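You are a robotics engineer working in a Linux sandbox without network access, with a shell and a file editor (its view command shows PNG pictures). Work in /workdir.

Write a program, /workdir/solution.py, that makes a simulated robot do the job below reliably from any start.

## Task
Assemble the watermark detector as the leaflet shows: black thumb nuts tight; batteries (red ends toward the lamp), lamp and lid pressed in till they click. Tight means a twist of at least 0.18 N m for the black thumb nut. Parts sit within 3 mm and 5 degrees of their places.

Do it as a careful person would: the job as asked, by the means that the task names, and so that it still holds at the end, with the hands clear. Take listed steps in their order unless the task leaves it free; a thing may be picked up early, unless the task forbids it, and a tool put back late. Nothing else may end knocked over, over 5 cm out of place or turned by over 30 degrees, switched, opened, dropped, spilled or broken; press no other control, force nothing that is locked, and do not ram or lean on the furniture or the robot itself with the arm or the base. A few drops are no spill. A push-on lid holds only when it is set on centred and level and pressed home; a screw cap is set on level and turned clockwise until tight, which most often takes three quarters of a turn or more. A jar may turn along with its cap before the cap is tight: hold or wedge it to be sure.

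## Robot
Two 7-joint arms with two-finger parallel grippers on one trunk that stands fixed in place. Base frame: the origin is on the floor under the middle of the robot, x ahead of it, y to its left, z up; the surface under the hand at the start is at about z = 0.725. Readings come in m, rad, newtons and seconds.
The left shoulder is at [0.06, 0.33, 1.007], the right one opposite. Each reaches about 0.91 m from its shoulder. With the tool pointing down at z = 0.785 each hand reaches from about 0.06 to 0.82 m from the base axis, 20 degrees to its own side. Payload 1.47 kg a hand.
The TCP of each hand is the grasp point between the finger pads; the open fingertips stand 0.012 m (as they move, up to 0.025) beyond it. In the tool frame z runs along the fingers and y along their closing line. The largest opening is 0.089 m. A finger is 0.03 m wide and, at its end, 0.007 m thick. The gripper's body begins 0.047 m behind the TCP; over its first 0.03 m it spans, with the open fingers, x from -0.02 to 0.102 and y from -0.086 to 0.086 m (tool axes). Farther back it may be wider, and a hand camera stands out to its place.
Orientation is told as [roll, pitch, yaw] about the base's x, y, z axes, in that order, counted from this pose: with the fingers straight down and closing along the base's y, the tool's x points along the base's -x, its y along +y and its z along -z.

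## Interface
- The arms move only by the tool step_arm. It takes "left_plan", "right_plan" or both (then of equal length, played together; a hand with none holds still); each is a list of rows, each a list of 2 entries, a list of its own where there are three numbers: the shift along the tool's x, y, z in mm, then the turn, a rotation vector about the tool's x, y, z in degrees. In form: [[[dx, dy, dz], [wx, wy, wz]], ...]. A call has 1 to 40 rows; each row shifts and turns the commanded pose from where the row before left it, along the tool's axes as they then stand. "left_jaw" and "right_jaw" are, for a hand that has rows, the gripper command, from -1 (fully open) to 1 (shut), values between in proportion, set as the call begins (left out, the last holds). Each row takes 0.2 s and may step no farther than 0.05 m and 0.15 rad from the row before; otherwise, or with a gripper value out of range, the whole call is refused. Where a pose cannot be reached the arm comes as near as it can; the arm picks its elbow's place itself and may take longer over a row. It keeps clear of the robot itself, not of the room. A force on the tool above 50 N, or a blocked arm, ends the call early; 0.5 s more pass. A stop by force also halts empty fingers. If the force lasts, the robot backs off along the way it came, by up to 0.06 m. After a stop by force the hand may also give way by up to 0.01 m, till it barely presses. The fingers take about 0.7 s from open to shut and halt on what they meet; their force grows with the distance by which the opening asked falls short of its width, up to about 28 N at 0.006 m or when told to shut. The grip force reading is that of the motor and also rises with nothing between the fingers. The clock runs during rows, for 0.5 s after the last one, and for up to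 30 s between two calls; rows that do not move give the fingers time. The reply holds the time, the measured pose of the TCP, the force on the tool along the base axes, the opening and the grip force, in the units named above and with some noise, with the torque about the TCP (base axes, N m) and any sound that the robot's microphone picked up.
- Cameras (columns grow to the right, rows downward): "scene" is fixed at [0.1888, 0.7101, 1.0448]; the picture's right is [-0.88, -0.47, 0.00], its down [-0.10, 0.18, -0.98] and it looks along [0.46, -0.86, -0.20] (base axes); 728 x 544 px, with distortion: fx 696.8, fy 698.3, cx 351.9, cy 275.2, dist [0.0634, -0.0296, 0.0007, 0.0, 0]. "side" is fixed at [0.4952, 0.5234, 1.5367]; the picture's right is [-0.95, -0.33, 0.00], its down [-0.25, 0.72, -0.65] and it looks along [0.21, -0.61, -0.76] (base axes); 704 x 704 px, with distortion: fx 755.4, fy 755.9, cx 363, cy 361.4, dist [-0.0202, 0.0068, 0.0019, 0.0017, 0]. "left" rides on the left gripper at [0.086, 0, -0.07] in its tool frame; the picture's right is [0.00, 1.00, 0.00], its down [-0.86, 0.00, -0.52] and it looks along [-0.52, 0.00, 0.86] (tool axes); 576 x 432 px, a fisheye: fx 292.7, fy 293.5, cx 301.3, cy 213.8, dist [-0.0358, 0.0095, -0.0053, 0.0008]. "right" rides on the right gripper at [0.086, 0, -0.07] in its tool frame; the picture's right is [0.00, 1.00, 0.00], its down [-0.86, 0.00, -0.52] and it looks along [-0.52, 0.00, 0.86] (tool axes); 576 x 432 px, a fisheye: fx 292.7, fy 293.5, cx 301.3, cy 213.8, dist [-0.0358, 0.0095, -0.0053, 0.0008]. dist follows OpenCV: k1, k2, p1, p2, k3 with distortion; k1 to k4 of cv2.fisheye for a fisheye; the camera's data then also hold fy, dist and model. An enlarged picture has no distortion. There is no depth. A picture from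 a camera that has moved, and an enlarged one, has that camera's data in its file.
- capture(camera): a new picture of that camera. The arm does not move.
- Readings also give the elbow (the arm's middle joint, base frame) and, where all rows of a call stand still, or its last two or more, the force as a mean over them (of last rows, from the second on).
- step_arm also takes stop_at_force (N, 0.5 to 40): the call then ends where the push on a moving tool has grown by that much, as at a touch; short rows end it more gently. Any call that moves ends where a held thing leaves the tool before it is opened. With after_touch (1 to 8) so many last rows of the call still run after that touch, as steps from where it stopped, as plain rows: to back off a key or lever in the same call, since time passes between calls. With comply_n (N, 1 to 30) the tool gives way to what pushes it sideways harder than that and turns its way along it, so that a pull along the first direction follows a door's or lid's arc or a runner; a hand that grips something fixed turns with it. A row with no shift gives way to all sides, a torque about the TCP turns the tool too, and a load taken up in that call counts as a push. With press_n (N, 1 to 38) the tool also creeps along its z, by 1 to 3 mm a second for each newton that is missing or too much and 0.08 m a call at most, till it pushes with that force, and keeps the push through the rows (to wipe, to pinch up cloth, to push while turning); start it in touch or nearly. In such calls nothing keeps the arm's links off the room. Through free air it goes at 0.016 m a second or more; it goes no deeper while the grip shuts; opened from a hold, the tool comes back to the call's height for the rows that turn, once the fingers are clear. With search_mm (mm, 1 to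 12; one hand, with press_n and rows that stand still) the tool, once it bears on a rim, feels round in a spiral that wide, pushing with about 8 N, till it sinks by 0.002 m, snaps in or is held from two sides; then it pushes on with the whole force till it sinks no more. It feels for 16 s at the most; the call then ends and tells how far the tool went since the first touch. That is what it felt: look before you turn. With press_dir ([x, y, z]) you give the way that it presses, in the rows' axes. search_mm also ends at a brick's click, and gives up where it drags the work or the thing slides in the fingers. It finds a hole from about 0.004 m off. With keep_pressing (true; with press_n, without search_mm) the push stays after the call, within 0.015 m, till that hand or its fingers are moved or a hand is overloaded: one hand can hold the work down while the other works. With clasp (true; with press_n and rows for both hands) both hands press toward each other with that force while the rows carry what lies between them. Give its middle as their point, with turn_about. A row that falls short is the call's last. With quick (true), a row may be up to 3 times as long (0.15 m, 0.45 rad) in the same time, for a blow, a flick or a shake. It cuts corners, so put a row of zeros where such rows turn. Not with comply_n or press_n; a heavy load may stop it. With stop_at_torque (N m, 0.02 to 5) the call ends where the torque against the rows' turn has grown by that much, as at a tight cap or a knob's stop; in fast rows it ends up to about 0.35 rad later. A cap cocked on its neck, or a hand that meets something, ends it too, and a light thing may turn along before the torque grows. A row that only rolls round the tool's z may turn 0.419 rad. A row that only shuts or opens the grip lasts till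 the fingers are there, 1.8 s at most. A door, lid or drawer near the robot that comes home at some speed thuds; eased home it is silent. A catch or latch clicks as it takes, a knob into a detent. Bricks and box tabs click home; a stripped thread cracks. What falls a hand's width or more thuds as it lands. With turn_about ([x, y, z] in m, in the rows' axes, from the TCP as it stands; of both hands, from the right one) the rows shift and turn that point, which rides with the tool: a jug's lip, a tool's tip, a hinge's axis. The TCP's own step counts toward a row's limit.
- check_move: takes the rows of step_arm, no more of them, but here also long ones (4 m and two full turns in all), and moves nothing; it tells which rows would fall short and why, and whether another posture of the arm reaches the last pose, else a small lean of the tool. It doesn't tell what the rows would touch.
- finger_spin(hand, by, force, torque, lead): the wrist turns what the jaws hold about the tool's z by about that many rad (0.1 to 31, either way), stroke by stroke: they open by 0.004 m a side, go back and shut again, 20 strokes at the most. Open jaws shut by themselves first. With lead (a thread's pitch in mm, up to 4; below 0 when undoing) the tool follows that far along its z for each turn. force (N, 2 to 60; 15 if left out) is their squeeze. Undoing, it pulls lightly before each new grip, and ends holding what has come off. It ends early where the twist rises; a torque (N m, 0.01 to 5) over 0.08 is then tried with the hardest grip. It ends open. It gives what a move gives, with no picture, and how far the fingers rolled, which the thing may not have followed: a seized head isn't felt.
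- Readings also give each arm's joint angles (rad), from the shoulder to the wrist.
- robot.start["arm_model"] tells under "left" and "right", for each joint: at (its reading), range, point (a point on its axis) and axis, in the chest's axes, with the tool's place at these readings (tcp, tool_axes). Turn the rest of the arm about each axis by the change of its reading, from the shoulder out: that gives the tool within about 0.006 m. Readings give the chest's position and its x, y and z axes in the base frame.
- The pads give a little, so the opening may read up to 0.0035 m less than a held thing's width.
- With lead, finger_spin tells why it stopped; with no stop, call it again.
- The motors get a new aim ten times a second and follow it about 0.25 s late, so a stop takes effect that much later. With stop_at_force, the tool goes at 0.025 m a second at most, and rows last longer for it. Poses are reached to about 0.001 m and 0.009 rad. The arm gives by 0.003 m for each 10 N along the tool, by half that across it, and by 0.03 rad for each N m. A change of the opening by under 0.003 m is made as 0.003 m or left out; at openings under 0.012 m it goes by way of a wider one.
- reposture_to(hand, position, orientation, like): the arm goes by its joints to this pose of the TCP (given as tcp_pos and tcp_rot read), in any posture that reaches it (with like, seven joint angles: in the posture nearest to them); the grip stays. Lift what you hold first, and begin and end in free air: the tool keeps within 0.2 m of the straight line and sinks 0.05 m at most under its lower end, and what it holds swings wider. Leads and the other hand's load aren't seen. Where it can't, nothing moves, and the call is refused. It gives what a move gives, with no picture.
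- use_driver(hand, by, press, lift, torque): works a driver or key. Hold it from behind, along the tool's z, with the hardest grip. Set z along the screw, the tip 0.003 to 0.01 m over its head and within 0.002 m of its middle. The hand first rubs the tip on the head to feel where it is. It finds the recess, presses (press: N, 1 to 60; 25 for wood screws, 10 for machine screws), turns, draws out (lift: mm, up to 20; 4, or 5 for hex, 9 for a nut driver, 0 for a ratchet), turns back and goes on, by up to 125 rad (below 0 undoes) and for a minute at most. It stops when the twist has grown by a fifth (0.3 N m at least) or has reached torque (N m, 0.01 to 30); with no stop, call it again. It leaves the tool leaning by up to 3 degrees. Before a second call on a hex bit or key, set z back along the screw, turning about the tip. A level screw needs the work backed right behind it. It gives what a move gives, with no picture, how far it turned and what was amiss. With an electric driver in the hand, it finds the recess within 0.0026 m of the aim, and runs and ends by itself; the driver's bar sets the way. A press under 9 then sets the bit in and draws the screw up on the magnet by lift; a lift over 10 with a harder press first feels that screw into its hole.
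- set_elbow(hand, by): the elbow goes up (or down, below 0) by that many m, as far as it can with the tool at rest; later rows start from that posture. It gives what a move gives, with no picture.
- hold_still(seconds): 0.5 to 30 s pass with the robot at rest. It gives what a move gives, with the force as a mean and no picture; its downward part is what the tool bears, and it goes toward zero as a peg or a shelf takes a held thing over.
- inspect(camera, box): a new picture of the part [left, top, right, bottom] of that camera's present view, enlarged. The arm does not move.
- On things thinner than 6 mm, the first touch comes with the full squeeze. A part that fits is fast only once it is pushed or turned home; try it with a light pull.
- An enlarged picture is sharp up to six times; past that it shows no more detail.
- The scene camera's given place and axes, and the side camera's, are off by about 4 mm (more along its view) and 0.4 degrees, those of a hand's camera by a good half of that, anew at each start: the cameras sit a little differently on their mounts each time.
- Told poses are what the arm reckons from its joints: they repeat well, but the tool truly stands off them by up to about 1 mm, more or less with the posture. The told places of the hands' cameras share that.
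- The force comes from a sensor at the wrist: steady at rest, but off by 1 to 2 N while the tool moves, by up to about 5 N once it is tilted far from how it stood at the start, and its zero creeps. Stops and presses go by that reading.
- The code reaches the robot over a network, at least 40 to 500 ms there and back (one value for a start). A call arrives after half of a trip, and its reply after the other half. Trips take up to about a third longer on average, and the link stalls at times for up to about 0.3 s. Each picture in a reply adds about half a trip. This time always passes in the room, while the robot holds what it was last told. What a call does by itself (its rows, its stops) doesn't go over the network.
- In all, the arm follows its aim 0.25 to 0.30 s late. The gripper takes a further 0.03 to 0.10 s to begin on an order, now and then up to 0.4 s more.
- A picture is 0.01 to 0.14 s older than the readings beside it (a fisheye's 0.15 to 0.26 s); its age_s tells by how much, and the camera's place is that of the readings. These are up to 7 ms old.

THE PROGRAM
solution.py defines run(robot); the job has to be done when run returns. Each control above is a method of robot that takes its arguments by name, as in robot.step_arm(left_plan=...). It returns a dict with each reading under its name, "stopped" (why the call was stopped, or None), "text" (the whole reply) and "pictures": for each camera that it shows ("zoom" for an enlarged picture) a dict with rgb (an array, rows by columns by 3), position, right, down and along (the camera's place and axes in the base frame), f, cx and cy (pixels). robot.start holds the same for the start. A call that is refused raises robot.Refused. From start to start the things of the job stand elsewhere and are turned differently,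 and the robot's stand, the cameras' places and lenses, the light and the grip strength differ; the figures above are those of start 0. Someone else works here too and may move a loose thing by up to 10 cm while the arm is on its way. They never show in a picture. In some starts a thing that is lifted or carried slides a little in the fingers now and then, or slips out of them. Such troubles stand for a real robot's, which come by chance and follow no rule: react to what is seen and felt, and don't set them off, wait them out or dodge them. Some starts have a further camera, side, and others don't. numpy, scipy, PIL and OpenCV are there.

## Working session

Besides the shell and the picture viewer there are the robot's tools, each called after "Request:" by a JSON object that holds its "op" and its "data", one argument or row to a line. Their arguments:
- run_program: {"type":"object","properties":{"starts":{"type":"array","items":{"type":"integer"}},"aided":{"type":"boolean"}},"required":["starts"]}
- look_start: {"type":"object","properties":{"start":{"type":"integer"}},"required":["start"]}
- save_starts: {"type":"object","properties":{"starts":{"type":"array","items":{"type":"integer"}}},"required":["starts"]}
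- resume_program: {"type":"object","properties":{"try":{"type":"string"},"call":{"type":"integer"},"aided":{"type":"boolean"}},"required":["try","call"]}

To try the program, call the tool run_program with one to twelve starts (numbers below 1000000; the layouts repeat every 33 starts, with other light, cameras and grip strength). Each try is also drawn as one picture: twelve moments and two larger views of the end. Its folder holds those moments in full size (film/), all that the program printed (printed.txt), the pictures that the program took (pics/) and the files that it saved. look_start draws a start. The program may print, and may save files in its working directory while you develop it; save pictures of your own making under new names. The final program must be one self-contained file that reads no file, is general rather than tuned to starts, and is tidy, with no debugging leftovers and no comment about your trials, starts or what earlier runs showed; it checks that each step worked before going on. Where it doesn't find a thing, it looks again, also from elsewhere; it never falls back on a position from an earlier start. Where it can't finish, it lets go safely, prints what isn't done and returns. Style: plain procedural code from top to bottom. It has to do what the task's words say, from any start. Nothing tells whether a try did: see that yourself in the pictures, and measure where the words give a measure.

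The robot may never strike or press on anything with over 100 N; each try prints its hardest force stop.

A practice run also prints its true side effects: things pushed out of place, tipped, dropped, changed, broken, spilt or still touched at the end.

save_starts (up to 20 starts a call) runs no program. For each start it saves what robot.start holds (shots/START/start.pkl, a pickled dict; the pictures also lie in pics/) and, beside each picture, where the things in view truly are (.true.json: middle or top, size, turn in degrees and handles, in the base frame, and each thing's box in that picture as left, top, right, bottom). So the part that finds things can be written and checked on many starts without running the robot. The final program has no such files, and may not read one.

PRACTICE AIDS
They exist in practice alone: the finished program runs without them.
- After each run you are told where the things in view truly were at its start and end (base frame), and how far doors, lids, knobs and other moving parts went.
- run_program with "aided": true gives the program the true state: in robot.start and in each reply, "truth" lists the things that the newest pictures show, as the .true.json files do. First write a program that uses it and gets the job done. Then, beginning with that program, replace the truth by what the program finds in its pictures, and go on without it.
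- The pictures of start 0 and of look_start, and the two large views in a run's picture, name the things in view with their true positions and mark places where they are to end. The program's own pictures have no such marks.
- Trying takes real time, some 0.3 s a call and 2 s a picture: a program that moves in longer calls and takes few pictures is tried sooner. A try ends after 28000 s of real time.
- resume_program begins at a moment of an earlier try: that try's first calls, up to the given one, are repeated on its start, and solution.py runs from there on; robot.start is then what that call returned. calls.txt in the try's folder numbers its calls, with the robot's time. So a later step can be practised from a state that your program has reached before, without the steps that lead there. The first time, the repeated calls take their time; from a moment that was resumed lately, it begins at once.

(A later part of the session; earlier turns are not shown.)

```bash
cd /workdir && sed -n 860,1290p solution.py
```

```text
    Step(BLOCK, (POCKET, 0, PLATE + 18), 8, 0, False),
    Step(FRAME, (POCKET, 0, PLATE + 31), 16, 0, False),
    Step(NUT, (POCKET, -POST, PLATE + 40.5), 10, 6, False),
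    Step(NUT, (POCKET, POST, PLATE + 40.5), 10, 6, False),
    Step(FILTER, (SLOT, 0, PLATE + 21), 16, 0, False),
    Step(LAMP, (SOCKET, 0, PLATE + 16), 6, 1.3, True),
    Step(BATTERY, (TRAY, -9.5, PLATE + 7), 9, 4.6, True),
    Step(BATTERY, (TRAY, 9.5, PLATE + 7), 9, 4.6, True),
    Step(LID, (TRAY, 0, PLATE + 9.5), 14, 1.5, True),
]
TILTS = np.array([0, 15, -15, 30, -30, 45, 60]) * DEG
PAD = np.array([(x, 0, -z) for x in np.linspace(-15, 15, 16) for z in range(38)]) * MM
CAMERA_AND_WRIST = [box((70, 112), (-22, 22), (-104, -62), "finger"), box((27, 90), (-9, 9), (-150, -85), "finger"),
                    box((-48, 48), (-52, 52), (-300, -130), "finger")]
# Where the fingers can take hold of the base: how far along it, the width there, and the height of their tips.
HANDLES = [(33, 54.8, PLATE + 5), (SOCKET, 36.8, PLATE + 1.8), (TRAY - 8, 40, PLATE + 1.8)]
# The axes along which a thing may be gripped, and what each costs; other things may be gripped along any.
GRIP_AXES = {FRAME.name: {0: 0}, NUT.name: {0: 0, 1: 0}, FILTER.name: {0: 2, 1: 0, 2: 0}, LAMP.name: {1: 0, 2: 0},
             BATTERY.name: {0: 0, 1: 2, 2: 2}}
# How far off their middle things may be gripped, in millimetres, and what each millimetre costs.
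ASIDES = {FILTER.name: ((0, -6, 6, -12, 12), 0.03), BATTERY.name: ((0, -6, 6), 0.03), NUT.name: ((0, -4, -7), 0.25),
          FRAME.name: ((0, -16, 16, -32, 32), 0.08)}
ABOVE_SWITCH = box((-50, -29), (-48, -32), (PLATE, PLATE + 40), "red")
DETOUR, SLIDE, TURN_OVER = 3.0, 2.0, 30.0
SPARE = 11 * MM  # how much wider than a thing the fingers are as they come down on it


def seat_of(step):
    return pose(np.array(step.seat) * MM)


def built(count):
    """The solids of the base with its first parts in, in the base's frame."""
    return [(BASE.solids, np.eye(4))] + [(step.thing.solids, seat_of(step)) for step in STEPS[:count]]


def assembly(count):
    return [(solids, world.base @ T) for solids, T in built(count)]


def over_base(point):
    return np.all(np.abs(apply(inv(world.base), point)[:2]) < BASE.half[:2])


def off_seat(number, T):
    """The shift and the turn by which the part at T is off its seat."""
    step = STEPS[number]
    offs = [untwist(inv(world.base @ seat_of(step)) @ T @ turn) for turn in symmetries(step.thing)]
    return min(offs, key=lambda off: norm(off[3:])) * [1, 1, 1, step.thing is not BATTERY, 1, 1]


def surroundings(part=None):
    """What stands on the table apart from the base and this part."""
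    return [(other.thing.solids, other.pose) for other in world.loose if other is not part] + world.stands


def clearance(tools, gaps, bodies):
    """The least distance between the hand, at each of these poses and openings, and the bodies."""
    room = np.full(len(tools), np.inf)
    near = [(s, T) for solids, T in bodies for s in solids if len(tools)
            and norm(tools[:, :2, 3] - apply(T, s.centre)[:2], axis=1).min() < 0.17 + norm(s.half)]
    if not near:
        return room
    centres = np.array([apply(T, s.centre) for s, T in near])
    frames, halves = np.array([T[:3, :3] for _, T in near]), np.array([s.half for s, _ in near])
    gaps = np.broadcast_to(np.round(gaps, 4), room.shape)
    for gap in np.unique(gaps):
        hand = gripper(min(gap, WIDE_OPEN)) + CAMERA_AND_WRIST
        middle, half = np.array([s.centre for s in hand]).T, np.array([s.half for s in hand]).T
        chosen = np.flatnonzero(gaps == gap)
        for some in np.array_split(chosen, 1 + len(chosen) * len(centres) // 4000):
            R, p = tools[some, None, :3, :3], tools[some, None, :3, 3]
            theirs = frames.swapaxes(-1, -2) @ R
            mine = np.broadcast_to(np.eye(3), theirs.shape)
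            crossed = np.cross(mine[..., None, :], theirs[..., None, :, :]).reshape(theirs.shape[:2] + (9, 3))
            axes = np.concatenate([mine, theirs, unit(crossed)], 2)
            apart = axes @ ((centres - p)[..., None, :] @ R).swapaxes(-1, -2) - axes @ middle
            extent = np.abs(axes @ theirs.swapaxes(-1, -2)) @ halves[..., None] + np.abs(axes) @ half
            room[some] = (np.abs(apart) - extent).max(2).min((1, 2))
    return room


def footprint(bodies):
    """The map's cells that lie under the bodies."""
    grid = np.zeros(world.bare.shape, np.uint8)
    for solids, T in bodies:
        for s in solids:
            corners = apply(T, s.centre + s.half * np.array(list(product((-1, 1), repeat=3))))[:, :2]
            cells = np.round((corners - MAP_LOW) / MAP_STEP)[:, ::-1].astype(np.int32)
            cv2.fillConvexPoly(grid, cv2.convexHull(cells), 1)
    return grid > 0


def room_map(bodies):
    """For each cell of the map, the distance to the bodies, to anything unknown and to the table's edge."""
    in_front = MAP_LOW[0] + np.arange(len(world.bare))[:, None] * MAP_STEP < world.leaflets
    return distance_transform_edt((world.bare | world.covered) & in_front & ~footprint(bodies)) * MAP_STEP


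def room_at(room, points):
    cells = np.clip(np.round((points[..., :2] - MAP_LOW) / MAP_STEP).astype(int), 0, np.array(room.shape) - 1)
    return room[cells[..., 0], cells[..., 1]]


def lean_cost(tools):
    """The fingers should close level, and neither the camera nor the wrist may come down to the table."""
    tilt, slant = np.arcsin(np.clip(tools[..., 2, 0], -1, 1)), np.abs(tools[..., 2, 1])
    fine = (slant < 0.6) & (tools[..., 2, 2] < 0) & (tilt > -33 * DEG) & (tilt < 63 * DEG)
    return np.where(fine, (tilt / 0.6) ** 2 + (slant / 0.25) ** 2, np.inf)


def tips_over_table(tools, widths):
    up = tools[..., 2, :]
    return (up[..., 3] + up[..., 2] * reach_of_tips(widths) - np.abs(up[..., 0]) * 15 * MM
            - np.abs(up[..., 1]) * (widths / 2 + 13 * MM) - TABLE)


def holds(thing, T):
    """Ways to grip the thing as it lies level at T: tool pose in its own frame, width and cost."""
    for k, cost in GRIP_AXES.get(thing.name, {0: 0, 1: 0, 2: 0}).items():
        if abs(T[2, k]) > 0.5:
            continue
        width, height, depths, turns = 2 * thing.half[k], half_height(thing, T), (13, 10, 6.5, 3), (0, 180)
        if thing is NUT and abs(T[2, 2]) > 0.5:
            turns = [a + b for a in (0, 180) for b in range(0, 90, 15)]
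        elif thing is NUT or (thing is BATTERY and k > 0 and abs(T[2, 0]) < 0.5):
            height, depths = 0, (6.5, 3, 1.6)  # lying on its side, it is touched at half its height only
        depths = [d * MM for d in depths if d * MM < T[2, 3] + height - TABLE - 0.9 * MM]
        asides, rate = ASIDES.get(thing.name, ((0, -9, 9), 0.25))
        for turn, tilt, depth, aside in product(turns, TILTS, depths, asides):
            hand = pose(yaw=np.arctan2(T[1, k], T[0, k]) + (turn - 90) * DEG, pitch=tilt) @ FINGERS_DOWN
            pad = apply(hand, PAD + UP * reach_of_tips(width))
            lift = height - depth - pad[:, 2].min()
            middle = pad[pad[:, 2] + lift < height].mean(0)
            hand[:3, 3] = T[:3, 3] + [-middle[0], -middle[1], lift] + aside * MM * unit(hand[:3, 0] * [1, 1, 0])
            wanted = min(depths[0], (10 if thing in (NUT, BATTERY) else 13) * MM)
            yield inv(T) @ hand, width, cost + ((depth - wanted) / (6 * MM)) ** 2 + abs(aside) * rate


def bite(thing, grips, widths):
    """How far the pads reach over the thing; a round one is touched along its axis only."""
    body, grid = thing.solids[0], np.array(list(product(np.linspace(-1, 1, 5), repeat=3)))
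    points = grid * thing.half if body.axis is None else body.centre + grid * body.half * np.eye(3)[body.axis]
    local = (points - grips[:, None, :3, 3]) @ grips[:, :3, :3]
    return np.minimum(15 * MM - np.abs(local[..., 0]), reach_of_tips(widths)[:, None] - local[..., 2]).max(1)


def grasps(thing, start, *goals):
    """The ways to grip the thing at start. They also serve to set it down at the goals, where the fingertips may come
    to the table a little before it does."""
    rows = [row for T in (start, *goals) for row in holds(thing, levelled(T))]
    grip, width, cost = (np.array([row[k] for row in rows]) for k in range(3))
    grip = grip.reshape(-1, 4, 4)
    cost = np.where(bite(thing, grip, width) > 1.4 * MM, cost, np.inf)
    for T, least in [(start, 0.5)] + [(goal, -7) for goal in goals]:
        height = tips_over_table(T @ grip, width) / MM
        cost = cost + np.where(height > least, lean_cost(T @ grip) + 0.6 * np.maximum(0.5 - height, 0), np.inf)
    keep = np.unique(np.round(grip, 4) + 0.0, axis=0, return_index=True)[1] if rows else np.arange(0)
    keep = keep[np.isfinite(cost[keep])]
    return SimpleNamespace(grip=grip[keep], width=width[keep], cost=cost[keep])


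def letting_go(width):
    return np.maximum(width + 6 * MM, 14 * MM)


def seatings(number, T):
    """The grasps of a part lying at T with which the fingers have room at its seat."""
    step = STEPS[number]
    key = (number, tuple(np.round(T[2, :3], 2)), round((T[2, 3] - TABLE) / MM))
    if key not in world.seatings:
        ways = grasps(step.thing, T)
        seats = seat_of(step) @ np.array(symmetries(step.thing))
        tools = seats[:, None] @ ways.grip
        lean = lean_cost(tools)
        i, j = np.nonzero((lean < (0.01 if step.thing is NUT else np.inf)) & (np.abs(tools[..., 2, 1]) < 0.1))
        raised = pose(UP * (step.rest + (step.thing is BATTERY) * 1.8) * MM) @ tools[i, j]
        gaps = ways.width[j], letting_go(ways.width[j])
        room = np.minimum(*(clearance(raised, gap, built(number)) for gap in gaps))
        cost = ways.cost[j] + lean[i, j] + crowding(room, 0.8 * MM)
        i, j, cost = (x[np.isfinite(cost)] for x in (i, j, cost))
        world.seatings[key] = SimpleNamespace(grip=ways.grip[j], width=ways.width[j], seat=seats[i], cost=cost)
    return world.seatings[key]


def effort(tools, gaps=WIDE_OPEN):
    """For each hand, the cost of working at these tool poses and of coming down to them."""
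    high = tools.copy()
    high[..., 2, 3] = TRAVEL
    crowded = crowding(leaflet_room(tools, gaps), 8 * MM, MM)
    return np.array([(strain(hand, tools) + strain(hand, high)) / 2 + crowded for hand in HANDS])


def picking_costs(T, ways, bodies):
    """For each hand, the cost of gripping a thing at T in these ways; those that have just failed cost more."""
    grips, index = np.unique(np.round(ways.grip, 6), axis=0, return_inverse=True)
    widths = np.zeros(len(grips))
    widths[index.ravel()] = ways.width
    tools, gaps = T @ grips, widths + SPARE
    costs = effort(tools, gaps + 8 * MM) + crowding(clearance(tools, gaps, bodies), 2 * MM, 0.5 * MM)
    return (costs + sum(2 * (norm(tools - failed, axis=(1, 2)) < 0.3) for failed in world.failed))[:, index.ravel()]


def seating_effort(number, tools):
    """A nut is turned all the way round, so the hand needs room at every roll."""
    if STEPS[number].thing is NUT:
        return effort(tools) + crowding(leaflet_room(tools).min(-1, keepdims=True, initial=1), 8 * MM)
    return effort(tools)


def alike(tools, costs):
    """Of the tool poses that are turned alike, one for all, and for each hand the least of their costs."""
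    _, first, group = np.unique(np.round(tools[:, :3, :3], 2) + 0.0, axis=0, return_index=True, return_inverse=True)
    least = np.full((2, len(first)), np.inf)
    np.minimum.at(least, (slice(None), group.ravel()), costs)
    return tools[first], least[:, None]


def cheapest(costs, ways, **more):
    """The best of the ways by its costs for each hand; the hand that is at work already is slightly preferred."""
    costs = costs + np.array([[0.2 * (hand != world.active)] for hand in HANDS])
    if not np.isfinite(costs).any():
        return None
    h, k = np.unravel_index(costs.argmin(), costs.shape)
    return SimpleNamespace(**{**{name: values[k] for name, values in vars(ways).items()}, **more,
                              "hand": HANDS[h], "cost": costs[h, k]})


def direct_way(number, part):
    """How one hand can take the part to its seat; None if none can."""
    ways = seatings(number, part.pose)
    if not len(ways.cost):
        return None
    costs = ways.cost + picking_costs(part.pose, ways, surroundings(part) + assembly(number))
    return cheapest(costs + seating_effort(number, world.base @ ways.seat @ ways.grip), ways, part=part, goal=None)


def free_places(part, side):
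    """Poses at which the part can be set down with this side up, those near the base and with much room first."""
    room = room_map(surroundings(part) + assembly(0))
    spots = MAP_LOW + np.argwhere(room > norm(part.thing.half) + 15 * MM) * MAP_STEP
    middle = (world.base[:2, 3] + [0.45, 0]) / 2
    costs = norm(spots - middle, axis=1) - 2 * np.minimum(room_at(room, spots), 0.075)
    chosen = []
    for spot in spots[np.argsort(costs)[:3000]]:
        if len(chosen) < 10 and all(norm(spot - other) > 0.05 for other in chosen):
            chosen.append(spot)
    if not chosen:
        raise Trouble(f"there is no free place for the {part.thing.name}")
    return np.array([pose(np.r_[spot, 0], yaw) @ side for spot in chosen for yaw in np.arange(0, 360, 20) * DEG])


def quarter_turns(thing, T):
    """How many times the fingers have to turn the thing over till it stands as it will in its seat."""
    upright = max((T @ turn)[2, 2] for turn in symmetries(thing))
    return round(np.arccos(np.clip(upright, -1, 1)) / (np.pi / 2)) + (thing is LAMP and abs(T[2, 1]) > 0.7)


def onward(number, side):
    """The grasps that bring a part lying on this side nearer to its seat, with all that they cost each hand."""
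    thing, ways = STEPS[number].thing, seatings(number, side)
    costs = ways.cost + seating_effort(number, world.base @ ways.seat @ ways.grip)
    if np.isfinite(costs).any():
        return [(ways, costs)]
    turns = quarter_turns(thing, side)
    nearer = [grasps(thing, side, other) for other in sides(thing) if quarter_turns(thing, other) == turns - 1]
    return [(ways, np.tile(ways.cost + TURN_OVER * turns, (2, 1))) for ways in nearer if len(ways.cost)]


def detour(number, part, side):
    """How one hand can set the part down on this side where a hand can take it further; None if none can."""
    first = grasps(part.thing, part.pose, side)
    if not len(first.cost):
        return None
    bodies, goals, after = surroundings(part) + assembly(number), free_places(part, side), onward(number, side)
    picking = first.cost + picking_costs(part.pose, first, bodies)

    def roughly(ways, costs):
        grips, least = alike(ways.grip, costs)
        return (least + effort(goals[:, None] @ grips)).min((0, 2))

    rough = roughly(first, picking) + np.min([roughly(*way) for way in after] + [np.full(len(goals), np.inf)], 0)
    rough += np.arange(len(goals)) * 0.002
    options = []
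    for k in np.argsort(rough)[:np.isfinite(rough).sum()]:
        way = cheapest(picking + picking_costs(goals[k], first, bodies), first, part=part, goal=goals[k])
        if way:
            way.cost += DETOUR + min((costs + picking_costs(goals[k], ways, bodies)).min() for ways, costs in after)
            options += [way] * int(way.cost < np.inf)
        if len(options) == 6:
            break
    return best_way(options)


def plucking(number, part):
    """How one hand can take a leaning part as if it lay flat, and lay it down in the open; None if none can."""
    leaning, flat = part.pose, flattened(part.thing, part.pose)
    if np.abs(leaning[2, :3]).max() < np.cos(26 * DEG):
        return None
    part.pose = flat
    way = detour(number, part, on_table(part.thing, shifted(flat, -flat[:3, 3])))
    part.pose = leaning
    if way:
        way.grip, way.goal = inv(leaning) @ flat @ way.grip, way.goal @ inv(flat) @ leaning
    return way


def best_way(ways):
    return min((way for way in ways if way and way.cost < np.inf), key=lambda way: way.cost, default=None)


def choose(number, parts):
    """The best way to go on with this step, with one of these parts."""
    thing = STEPS[number].thing
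    way = best_way(direct_way(number, part) for part in parts)
    if way and way.cost < DETOUR + 1:
        return way
    way = best_way([way] + [detour(number, part, side) for part in parts for side in sides(thing)
                            if quarter_turns(thing, side) <= max(quarter_turns(thing, part.pose), not way)])
    return way or best_way(plucking(number, part) for part in parts)


def outlook(number, bases):
    """What the steps from this one on would cost with the base at each of these places."""
    total, parts = np.zeros(len(bases)), list(world.loose)
    for n, step in list(enumerate(STEPS))[number:]:
        k = next((k for k, part in enumerate(parts) if part.thing is step.thing), None)
        part = None if k is None else parts.pop(k)
        T = part.pose if part and len(seatings(n, part.pose).cost) else RESTINGS[step.thing.name][0]
        ways, possible = seatings(n, T), np.isfinite(total)
        picking = np.minimum(picking_costs(T, ways, surroundings(part)), DETOUR * (1 + (step.thing is FILTER)))
        tools, least = alike(ways.seat @ ways.grip, ways.cost + picking)
        total[possible] += (least + seating_effort(n, bases[possible, None] @ tools)).min((0, 2))
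    return total


def between(start, end, share):
    return pose(start[:3, 3] + (end[:3, 3] - start[:3, 3]) * share,
                heading(start) + wrap(heading(end) - heading(start)) * share)


def tips_at(point, yaw, tilt, gap, depth):
    """The tool pose at which the fingertips, up to this depth, are centred on the point and reach down to it."""
    hand = pose(yaw=yaw, pitch=tilt) @ FINGERS_DOWN
    pad = apply(hand, PAD + UP * reach_of_tips(gap))
    lowest = pad[pad[:, 2] < pad[:, 2].min() + depth]
    return shifted(hand, point - np.r_[lowest[:, :2].mean(0), lowest[:, 2].min()])


def shoving(number, part):
    """How the closed fingertips can push the part on: into its seat if it lies nearly there, else to where it has room.
    It is kept away from the switch. None if there is no way."""
    bodies, middle, off = surroundings(part) + assembly(number), part.pose[:3, 3], off_seat(number, part.pose)
    points = apply(part.pose, np.array(list(product(np.linspace(-1, 1, 7), repeat=3))) * part.thing.half)
    shifts = np.array([pose(yaw=heading(world.base) + turn)[:3, 0] * length * MM
                       for turn in np.arange(0, 360, 15) * DEG for length in (30, 50, 75, 100, 130, 160)])
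    swept = points + shifts[:, None, None] * np.linspace(0, 1, 14)[:, None, None]
    room, on_top = (room_at(room_map(these), swept[:, -1]).min(1) for these in (bodies, []))
    costs = (60 * buried(swept, bodies + [([ABOVE_SWITCH], world.base)]).mean(2).max(1) + 10 * norm(shifts, axis=1)
             + 0.15 * np.maximum(45 - room / MM, 0) + crowding(on_top, 10 * MM))
    if norm(off[:2]) < 12 * MM and norm(off[3:]) < 20 * DEG:
        inward = unit(np.array([off[4], -off[3]]) * 30 * MM - off[:2]) * max(norm(off[:2]), 2 * MM)
        shifts, costs = np.r_[shifts, [world.base[:3, :2] @ inward]], np.r_[costs, -10]
    rows = []
    for k in np.argsort(costs)[:40]:
        ahead = unit(shifts[k])
        path = points[np.abs((points - middle) @ np.cross(UP, ahead)) < 15.5 * MM]
        rear = ((path - middle) @ ahead).min()
        top = path[(path - middle) @ ahead < rear + 4 * MM, 2].max()
        for depth, spare, side, tilt in product((4, 7, 13), (11, 18), (-90, 90), TILTS[:5]):
            tips = np.r_[(middle + ahead * (rear - spare * MM))[:2], max(top - depth * MM, TABLE + MM)]
            start = tips_at(tips, np.arctan2(ahead[1], ahead[0]) + side * DEG, tilt, 0.0, 0.5 * MM)
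            rows.append((start, shifts[k] + ahead * (5 + spare - 11) * MM, costs[k] + 8 / depth + 0.05 * spare))
    start, shift, cost = map(np.array, zip(*rows))
    tools = np.array([[shifted(T, by * share) for T, by in zip(start, shift)] for share in np.linspace(0, 1, 6)])
    room = np.min([clearance(at, 0.0, bodies) for at in tools]
                  + [clearance(start, 0.0, [(part.thing.solids, part.pose)])], 0)
    cost += 3 * lean_cost(start) + crowding(room, MM)
    return cheapest(cost + effort(tools, 0.0).max(1), SimpleNamespace(start=start, shift=shift))


def handles(number):
    """The grasps of the base, in its own frame, with room for the fingers."""
    grip, width, cost = map(np.array, zip(*[
        (tips_at(np.array([along, 0, low]) * MM, side, tilt, width * MM, 5 * MM), width * MM,
         (tilt / 0.6) ** 2 + 0.5 * (low < PLATE + 3))
        for (along, width, low), side, tilt in product(HANDLES, (0, np.pi), TILTS[:5])]))
    cost += np.where(clearance(grip, width + 10 * MM, built(number)) > 0.5 * MM, 0, np.inf)
    return SimpleNamespace(grip=grip, width=width, cost=cost)


def better_place(number):
    """How to slide the base to where the remaining steps go better; None if it is best left where it is."""
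    present = outlook(number, world.base[None])[0]
    if present < 2 * SLIDE + 0.5 * (len(STEPS) - number):
        return None
    offsets = np.array(list(product(np.arange(-0.16, 0.01, 0.02), np.arange(-0.12, 0.13, 0.02),
                                    np.arange(-90, 91, 15) * DEG)))
    goals = np.array([pose(world.base[:3, 3] + [x, y, 0], heading(world.base) + turn) for x, y, turn in offsets])
    paths = np.array([[between(world.base, goal, share) for share in np.linspace(0, 1, 13)] for goal in goals])
    rim = BASE.edges[(BASE.edges[:, 14] == 0) & (BASE.edges[:, 2] < 5.5 * MM)][::4, :3] * [1.02, 1.04, 0]
    room = room_at(room_map(surroundings()), rim @ paths[..., :3, :3].swapaxes(-1, -2) + paths[..., None, :3, 3]).min(2)
    clear = room[:, 1:].min(1) >= np.clip(room[0, 0], MAP_STEP, 15 * MM)
    goals, paths, offsets, room = (x[clear] for x in (goals, paths, offsets, room))
    ways = handles(number)
    tools = paths[:, ::2, None] @ ways.grip
    sliding = ways.cost + effort(tools).max(2)
    sliding[np.array([np.abs(np.diff(roll_of(hand, tools), axis=1)).max(1) > 2 for hand in HANDS])] = np.inf
    costs = SLIDE + 15 * norm(offsets[:, :2], axis=1) + np.abs(offsets[:, 2]) + 0.5 * sliding.min((0, 2))
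    costs += 40 * np.maximum(0.04 - room[:, -1], 0)
    some = np.flatnonzero(np.isfinite(costs))
    totals = np.full(len(goals), np.inf)
    totals[some] = costs[some] + outlook(number, goals[some])
    for k in np.argsort(totals)[:10]:
        crowded = clearance(tools[k].reshape(-1, 4, 4), np.tile(ways.width, 7) + 10 * MM, surroundings())
        way = cheapest(sliding[:, k] + crowding(crowded.reshape(7, -1).min(0), 4 * MM), ways, goal=goals[k])
        if way and totals[k] < present:
            return way
    return None


# ---------------------------------------------------------------- finding

OVERVIEW = [("left", 0.46, 0.2), ("left", 0.66, 0.16), ("right", 0.66, -0.22), ("right", 0.46, -0.26)]
CLOSER_LOOKS = [("right", 0.45, -0.42), ("right", 0.7, -0.42), ("right", 0.7, -0.18), ("right", 0.45, -0.12),
                ("left", 0.45, 0.08), ("left", 0.7, 0.06), ("left", 0.72, 0.3), ("left", 0.45, 0.3)]
SURE, FAINT = 0.45, 0.3


def begin(robot):
    world.robot, world.reading, world.heard = robot, robot.start, []
```

```bash
cd /workdir && sed -n 1290,1560p solution.py
```

```text
    world.robot, world.reading, world.heard = robot, robot.start, []
    world.aim = {hand: tool(hand) for hand in HANDS}
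    world.lens = {hand: robot.start["pictures"][hand] for hand in HANDS}
    world.camera_in_tool = {hand: inv(tool(hand)) @ camera_of(world.lens[hand]) for hand in HANDS}
    world.mount = {hand: np.eye(4) for hand in HANDS}
    world.base, world.held, world.active, world.placed, world.calibrated = None, None, HANDS[0], 0, []
    world.seatings, world.stands, world.loose, world.tint, world.last_seen = {}, [], [], {}, None
    world.fastened, world.handled, world.dismissed, world.tries, world.failed = set(), set(), [], [], []
    world.bare, world.paper, world.covered = np.zeros((3, *np.round((MAP_HIGH - MAP_LOW) / MAP_STEP).astype(int)), bool)
    for hand in HANDS:
        view = make_view(world.lens[hand], tool(hand), opening(hand), np.eye(4))
        world.tint[hand] = view.table
        note_table(view)


def note_table(view):
    """Adds the view to the map of the bare table; the leaflets stand where that ends at white paper."""
    tint, shown = top_view(view, plane(TABLE, MAP_LOW, MAP_HIGH - MAP_STEP / 2, MAP_STEP))
    world.bare |= binary_opening(shown & (likeness(tint, COLOUR_INDEX["table"]) > 0.3))
    world.paper |= shown & (likeness(tint, COLOUR_INDEX["white"]) > 0.3)
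    patches = label(binary_opening(world.bare | binary_erosion(world.covered, iterations=2), iterations=2))[0]
    table = patches == np.bincount(patches.ravel(), patches.ravel() > 0).argmax()
    ends = grey_closing(np.where(table.any(0), len(table) - table[::-1].argmax(0), 0), 7)
    papery = np.array([world.paper[end:end + 14, j].sum() > 2 and end > 0 for j, end in enumerate(ends)])
    papery = binary_opening(grey_closing(papery, 15), np.ones(15))
    world.leaflets = minimum_filter1d(np.where(papery, MAP_LOW[0] + (ends - 1) * MAP_STEP, 9.0), 7)


def missing():
    """The things still needed whose place is not known."""
    things = [BASE] * (world.base is None) + [step.thing for step in STEPS[world.placed:]]
    for part in world.loose:
        things.pop(next(k for k, thing in enumerate(things) if thing is part.thing))
    return things


def is_among(thing, things):
    return any(thing is other for other in things)


def companions(thing, T):
    """What goes with the thing at T and hides some of it."""
    if thing is BASE:
        return [(solids, T @ seat) for solids, seat in built(world.placed)[1:]]
    return [(STANDS[thing.name], T)] if thing is FILTER and T[2, 2] > 0.99 and T[2, 3] < TABLE + 36 * MM else []


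def laid(T, resting):
    """The resting pose at the place and heading of T."""
    return pose((T[0, 3], T[1, 3], 0), heading(T @ inv(resting))) @ resting


def on_stand(thing, T, view):
    """Whether the thing's wooden rest shows under it."""
    T, stand = laid(T, RESTINGS[thing.name][0]), SimpleNamespace(solids=STANDS[thing.name], half=1.3 * thing.half)
    return colour_match(stand, T, view, [(thing.solids, T)]) > 0.15


def recognise(thing, xy, view, restings):
    """The best fit of the thing, resting in one of these ways, near xy: its pose and score."""
    leeway, best, found = (10, 10, 1.5, 0.3, 0.3, 10), -np.inf, (None, 0.0)
    for resting in restings:
        for guess, _ in scan(thing, resting, xy, view, 12 * MM + 0.3 * thing.half.max()):
            others = companions(thing, guess)
            T, score = judge(thing, guess, [view], leeway, others)
            if 0.2 < score < 0.6:
                nearby = [shifted(guess, np.array([x, y, 0]) * MM) for x, y in product((-2, 2), repeat=2)]
                T, score = best_of([(T, score)] + [judge(thing, other, [view], leeway, others) for other in nearby])
            merit = score - 0.35 * (len(restings) > 1 and on_stand(thing, T, view) != (resting is restings[0]))
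            if merit > best:
                best, found = merit, (laid(T, resting), score)
    return found


def fathom(thing, views, xy, known, seat):
    """The best fit of a thing near xy that may lie any way up: on the table, on something else or in its seat."""
    def resting_fit(guess, resting):
        T, score = judge(thing, guess, views, (10, 10, 0.5, 0.3, 0.3, 10), known)
        return laid(T, resting), score, 1.15

    def free_fit(guess):
        T, score = judge(thing, guess, views, (5, 5, 5, 10, 10, 10), known)
        level = on_table(thing, levelled(T))
        lies_flat = norm(T[2, :3] - level[2, :3]) < 4 * DEG and abs(T[2, 3] - level[2, 3]) < 2 * MM
        if lies_flat:
            return resting_fit(level, shifted(level, level[:3, 3] * [-1, -1, 0]))
        points = apply(T, thing.edges[:, :3])
        propped_up, grounded = buried(points, known, -4 * MM).any(), points[:, 2].min() < TABLE + 2 * MM
        return T, score * (1 if propped_up else 0.7 if grounded else 0.5), 1

    def free_fits(place, view, radius):
        ups = sorted(product(range(-2, 3), repeat=3), key=lambda up: (abs(up[1]), -np.abs(up).max() / (norm(up) + 0.1)))
        attitudes = [twist(np.r_[0, 0, place[2], Rotation.align_vectors([UP], [up])[0].as_rotvec()])
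                     for up in ups if np.abs(up).max() == 2]
        guesses = [guess for T in distinct(thing, attitudes) for guess in scan(thing, T, place[:2], view, radius)]
        return [free_fit(fit(thing, guess, views, [], (8, 8, 8, 15, 15, 15), (6, 4, 3))[0])
                for guess, _ in sorted(guesses, key=lambda guess: -guess[1])[:20]]

    def fits_around(T):
        jogs = np.r_[np.eye(6), -np.eye(6)] * np.repeat([8 * MM, 12 * DEG], 3)
        return [free_fit(fit(thing, T @ twist(jog), views, [], (12, 12, 12, 20, 20, 20), (9, 6, 4, 3))[0])
                for jog in jogs]

    def sunk(T):
        points = apply(T, thing.edges[:, :3])
        return np.mean(buried(points, known) | (points[:, 2] < TABLE - 1.2 * MM))

    def merit(found):
        T, score, bonus = found
        return score * bonus * sum(outline(thing, T, view, known).count for view in views) ** 0.3 * np.exp(-5 * sunk(T))

    middle = meeting_point(thing, views, xy, known)
    restings = RESTINGS[thing.name] + distinct(thing, sides(thing, steady=False))[1:]
    fits = [resting_fit(guess, resting) for resting in restings
            for guess, _ in scan(thing, resting, (xy + middle[:2]) / 2, views[0], 20 * MM)]
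    fits += free_fits(middle, views[0], 12 * MM) + ([free_fit(seat)] if norm(seat[:2, 3] - xy) < 30 * MM else [])
    for height, view in zip((20, 20, 8, 34), 2 * views):
        if over_base(middle) and best_of(fits)[1] < SURE + 0.2:
            fits += free_fits(np.r_[xy, TABLE + (PLATE + height) * MM], view, 25 * MM)
    fits += [free_fit(T @ turn) for T, _, _ in sorted(fits, key=merit)[-2:] for turn in look_alikes(thing)]
    for _ in range(2):
        fits = [found for found in sorted(fits, key=merit)[-1:] if sunk(found[0]) < 0.25]
        if fits and 0.15 < fits[0][1] < SURE + 0.2:
            fits += fits_around(fits[0][0])
    return max(fits, key=merit, default=(None, 0.0))[:2]


def credible(thing, T, score):
    """The base shows through the clear block, and its edges partly bear out a block that is not there."""
    return score - 0.3 * (thing is BLOCK and over_base(T[:3, 3]))


def next_seat(thing, count):
    return next(world.base @ seat_of(step) for step in STEPS[count:] if step.thing is thing)


def examine(hand, thing, xy, count):
    """Looks from two sides at a thing that has been out of control, with so many parts in the base; gives its pose and
    score."""
    point = np.r_[xy, TABLE + 25 * MM]
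    targets, views = viewpoints(hand, point, 0.21), []
    if not len(targets):
        return None, 0.0
    calibrate(hand)
    rolls = roll_of(hand, targets)
    first = np.abs(rolls - last_joint(hand)).argmin()
    for target in targets[[first, np.abs(np.abs(rolls - rolls[first]) - 2).argmin()]]:
        travel(hand, target, WIDE_OPEN)
        views.append(look(hand, point, norm(thing.half) + 35 * MM))
    T, score = fathom(thing, views, xy, surroundings() + assembly(count), next_seat(thing, count))
    return T, score and credible(thing, T, score)


def note_stand(thing, T):
    """A thing that lies as it does on its rest tells where that is."""
    if thing.name in STANDS and np.allclose(T[2], RESTINGS[thing.name][0][2], atol=[0.03, 0.03, 0.03, MM]):
        world.stands = [stand for stand in world.stands if norm(stand[1][:2, 3] - T[:2, 3]) > 12 * MM]
        world.stands.append((STANDS[thing.name], T))
        world.covered |= maximum_filter(footprint(world.stands[-1:]), 7)


def remember(thing, T):
    if thing is BASE:
        world.base = T
    else:
        world.loose.append(SimpleNamespace(thing=thing, pose=T))
    world.covered |= maximum_filter(footprint([(thing.solids, T)]), 11 if thing is BASE else 7)
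    note_stand(thing, T)


def occupied(xy, within, kind=None):
    """Whether a known part, of this kind or of any, is so near."""
    parts = [(part.thing, part.pose) for part in world.loose]
    parts += [(step.thing, world.base @ seat_of(step)) for step in STEPS[:world.placed] if world.base is not None]
    return any(norm(xy - T[:2, 3]) < within for thing, T in parts if kind is None or thing is kind)


def look_for(hand, x, y, height, tilt=31 * DEG):
    """Looks down on this part of the table for whatever is missing; each likely patch gets a closer look."""
    use(hand)
    target = viewpoint(hand, np.array([x, y, TABLE]), height, 0.0, tilt)
    while (strain(hand, target) > 1 or leaflet_room(target) < 0.02) and target[0, 3] > 0.35:
        target = shifted(target, (-0.02, 0, 0))
    travel(hand, target, None if world.held and world.held.hand == hand else WIDE_OPEN)
    view = look(hand)
    low, high = np.maximum(np.array([x, y]) - height, MAP_LOW), np.minimum(np.array([x, y]) + height, MAP_HIGH)
    things = {thing.name: thing for thing in missing()}
    for thing in [things[name] for name in things if name not in world.handled]:
        for xy in blobs(thing, view, low, high, [])[:4]:
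            if is_among(thing, missing()) and not occupied(xy, 15 * MM):
                close = look(hand, np.r_[xy, TABLE + 15 * MM], norm(thing.half) + 25 * MM)
                T, score = recognise(thing, xy, close, RESTINGS[thing.name])
                if score > SURE and not occupied(T[:2, 3], 13 * MM):
                    remember(thing, T)
    note_table(view)
    for thing in [things[name] for name in things if name in world.handled and world.base is not None]:
        spots = blobs(thing, view, low, high, surroundings() + assembly(world.placed))[:2]
        for xy in [*spots, next_seat(thing, world.placed)[:2, 3]]:
            if is_among(thing, missing()) and sum(norm(xy - other) < 30 * MM for other in world.dismissed) < 2:
                T, score = examine(hand, thing, xy, world.placed)
                if score > SURE and not occupied(T[:2, 3], 10 * MM, thing):
                    remember(thing, T)
                world.dismissed.append(xy)


def find(things):
    """Looks where something was last seen, then all over the table, until these things are found."""
    places = [place + (0.38,) for place in OVERVIEW] + [place + (0.28, 10 * DEG) for place in CLOSER_LOOKS]
    if world.last_seen is not None:
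        x, y = world.last_seen[:2]
        places.sort(key=lambda place: (place[3] < 0.3, np.hypot(place[1] - x, place[2] - y)))
        hand = "left" if y > 0 else "right"
        places = [(hand, x + 0.02, y, 0.28), (hand, x, y, 0.28, 0.0)] + places
    world.dismissed = []
    for place in places:
        if any(is_among(thing, missing()) for thing in things):
            look_for(*place)
    lacking = [thing.name for thing in things if is_among(thing, missing())]
    if lacking:
        world.handled |= set(lacking) - {BASE.name}
        raise Trouble("found no " + " and no ".join(lacking))


def fit_base(view, others):
    """Brings the base's pose up to date from a view of it."""
    guess = pose((world.base[0, 3], world.base[1, 3], TABLE), heading(world.base))
    T, share = fit(BASE, guess, [view], others, (3, 3, 0.4, 0.03, 0.03, 2))
    if share < 0.6:
        wider = fit(BASE, guess, [view], others, (10, 10, 0.4, 0.03, 0.03, 6), (9, 6, 3, 1.6, 0.9, 0.6))
        T, share = best_of([(T, share), wider])
    if share < 0.35:
        world.last_seen, world.base = world.base[:3, 3], None
        raise Trouble("the base is not where it was")
    world.base = T


def calibrate(hand):
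    """Finds how the camera truly sits on the hand, from views of the base from several sides."""
    middle = apply(world.base, UP * PLATE * MM)
    targets = viewpoints(hand, middle, 0.24)
    if len(targets) < 8 or hand in world.calibrated:
        return
    use(hand)
    sights = []
    for target in targets[np.linspace(0, len(targets) - 1, 4).astype(int)][::1 if last_joint(hand) < 0 else -1]:
        travel(hand, target, WIDE_OPEN)
        view = look(hand, middle, 0.11)
        guesses = [world.base] + [T for T, _ in scan(BASE, RESTINGS[BASE.name][0], middle[:2], view, 25 * MM)]
        T, share = best_of(fit(BASE, guess, [view], companions(BASE, guess), (10, 10, 10, 3, 3, 3),
                               (6, 3, 1.6, 0.9, 0.6, 0.6)) for guess in guesses)
        if share > 0.5:
            sights.append((view.told, inv(view.camera) @ T))
    if len(sights) < 4:
        world.last_seen, world.base = middle, None
        raise Trouble("the base is not where it was")

    def errors(x):
        base, scale = pose((x[6], x[7], TABLE), x[8]), np.repeat([0.4 * MM, 0.003], 3)
        rows = [untwist(inv(base) @ told @ twist(x[:6]) @ seen) / scale for told, seen in sights]
        return np.concatenate(rows + [x[:6] / np.repeat([4 * MM, 0.005], 3)])

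    x = least_squares(errors, np.r_[np.zeros(6), world.base[:2, 3], heading(world.base)], loss="soft_l1", x_scale=MM).x
    world.mount[hand], world.base = twist(x[:6]), pose((x[6], x[7], TABLE), x[8])
    world.calibrated.append(hand)


# ---------------------------------------------------------------- handling

# Where a part is tried, in millimetres beside its seat; the hand strays outward a little as it comes down.
NUDGES = np.array([(0, 0)] * 2 + [(r * np.cos(k * 1.05), r * np.sin(k * 1.05))
                                  for r in (0.7, 1.4) for k in (3, 4, 2, 0, 5, 1)]) - (0.2, 0)
```

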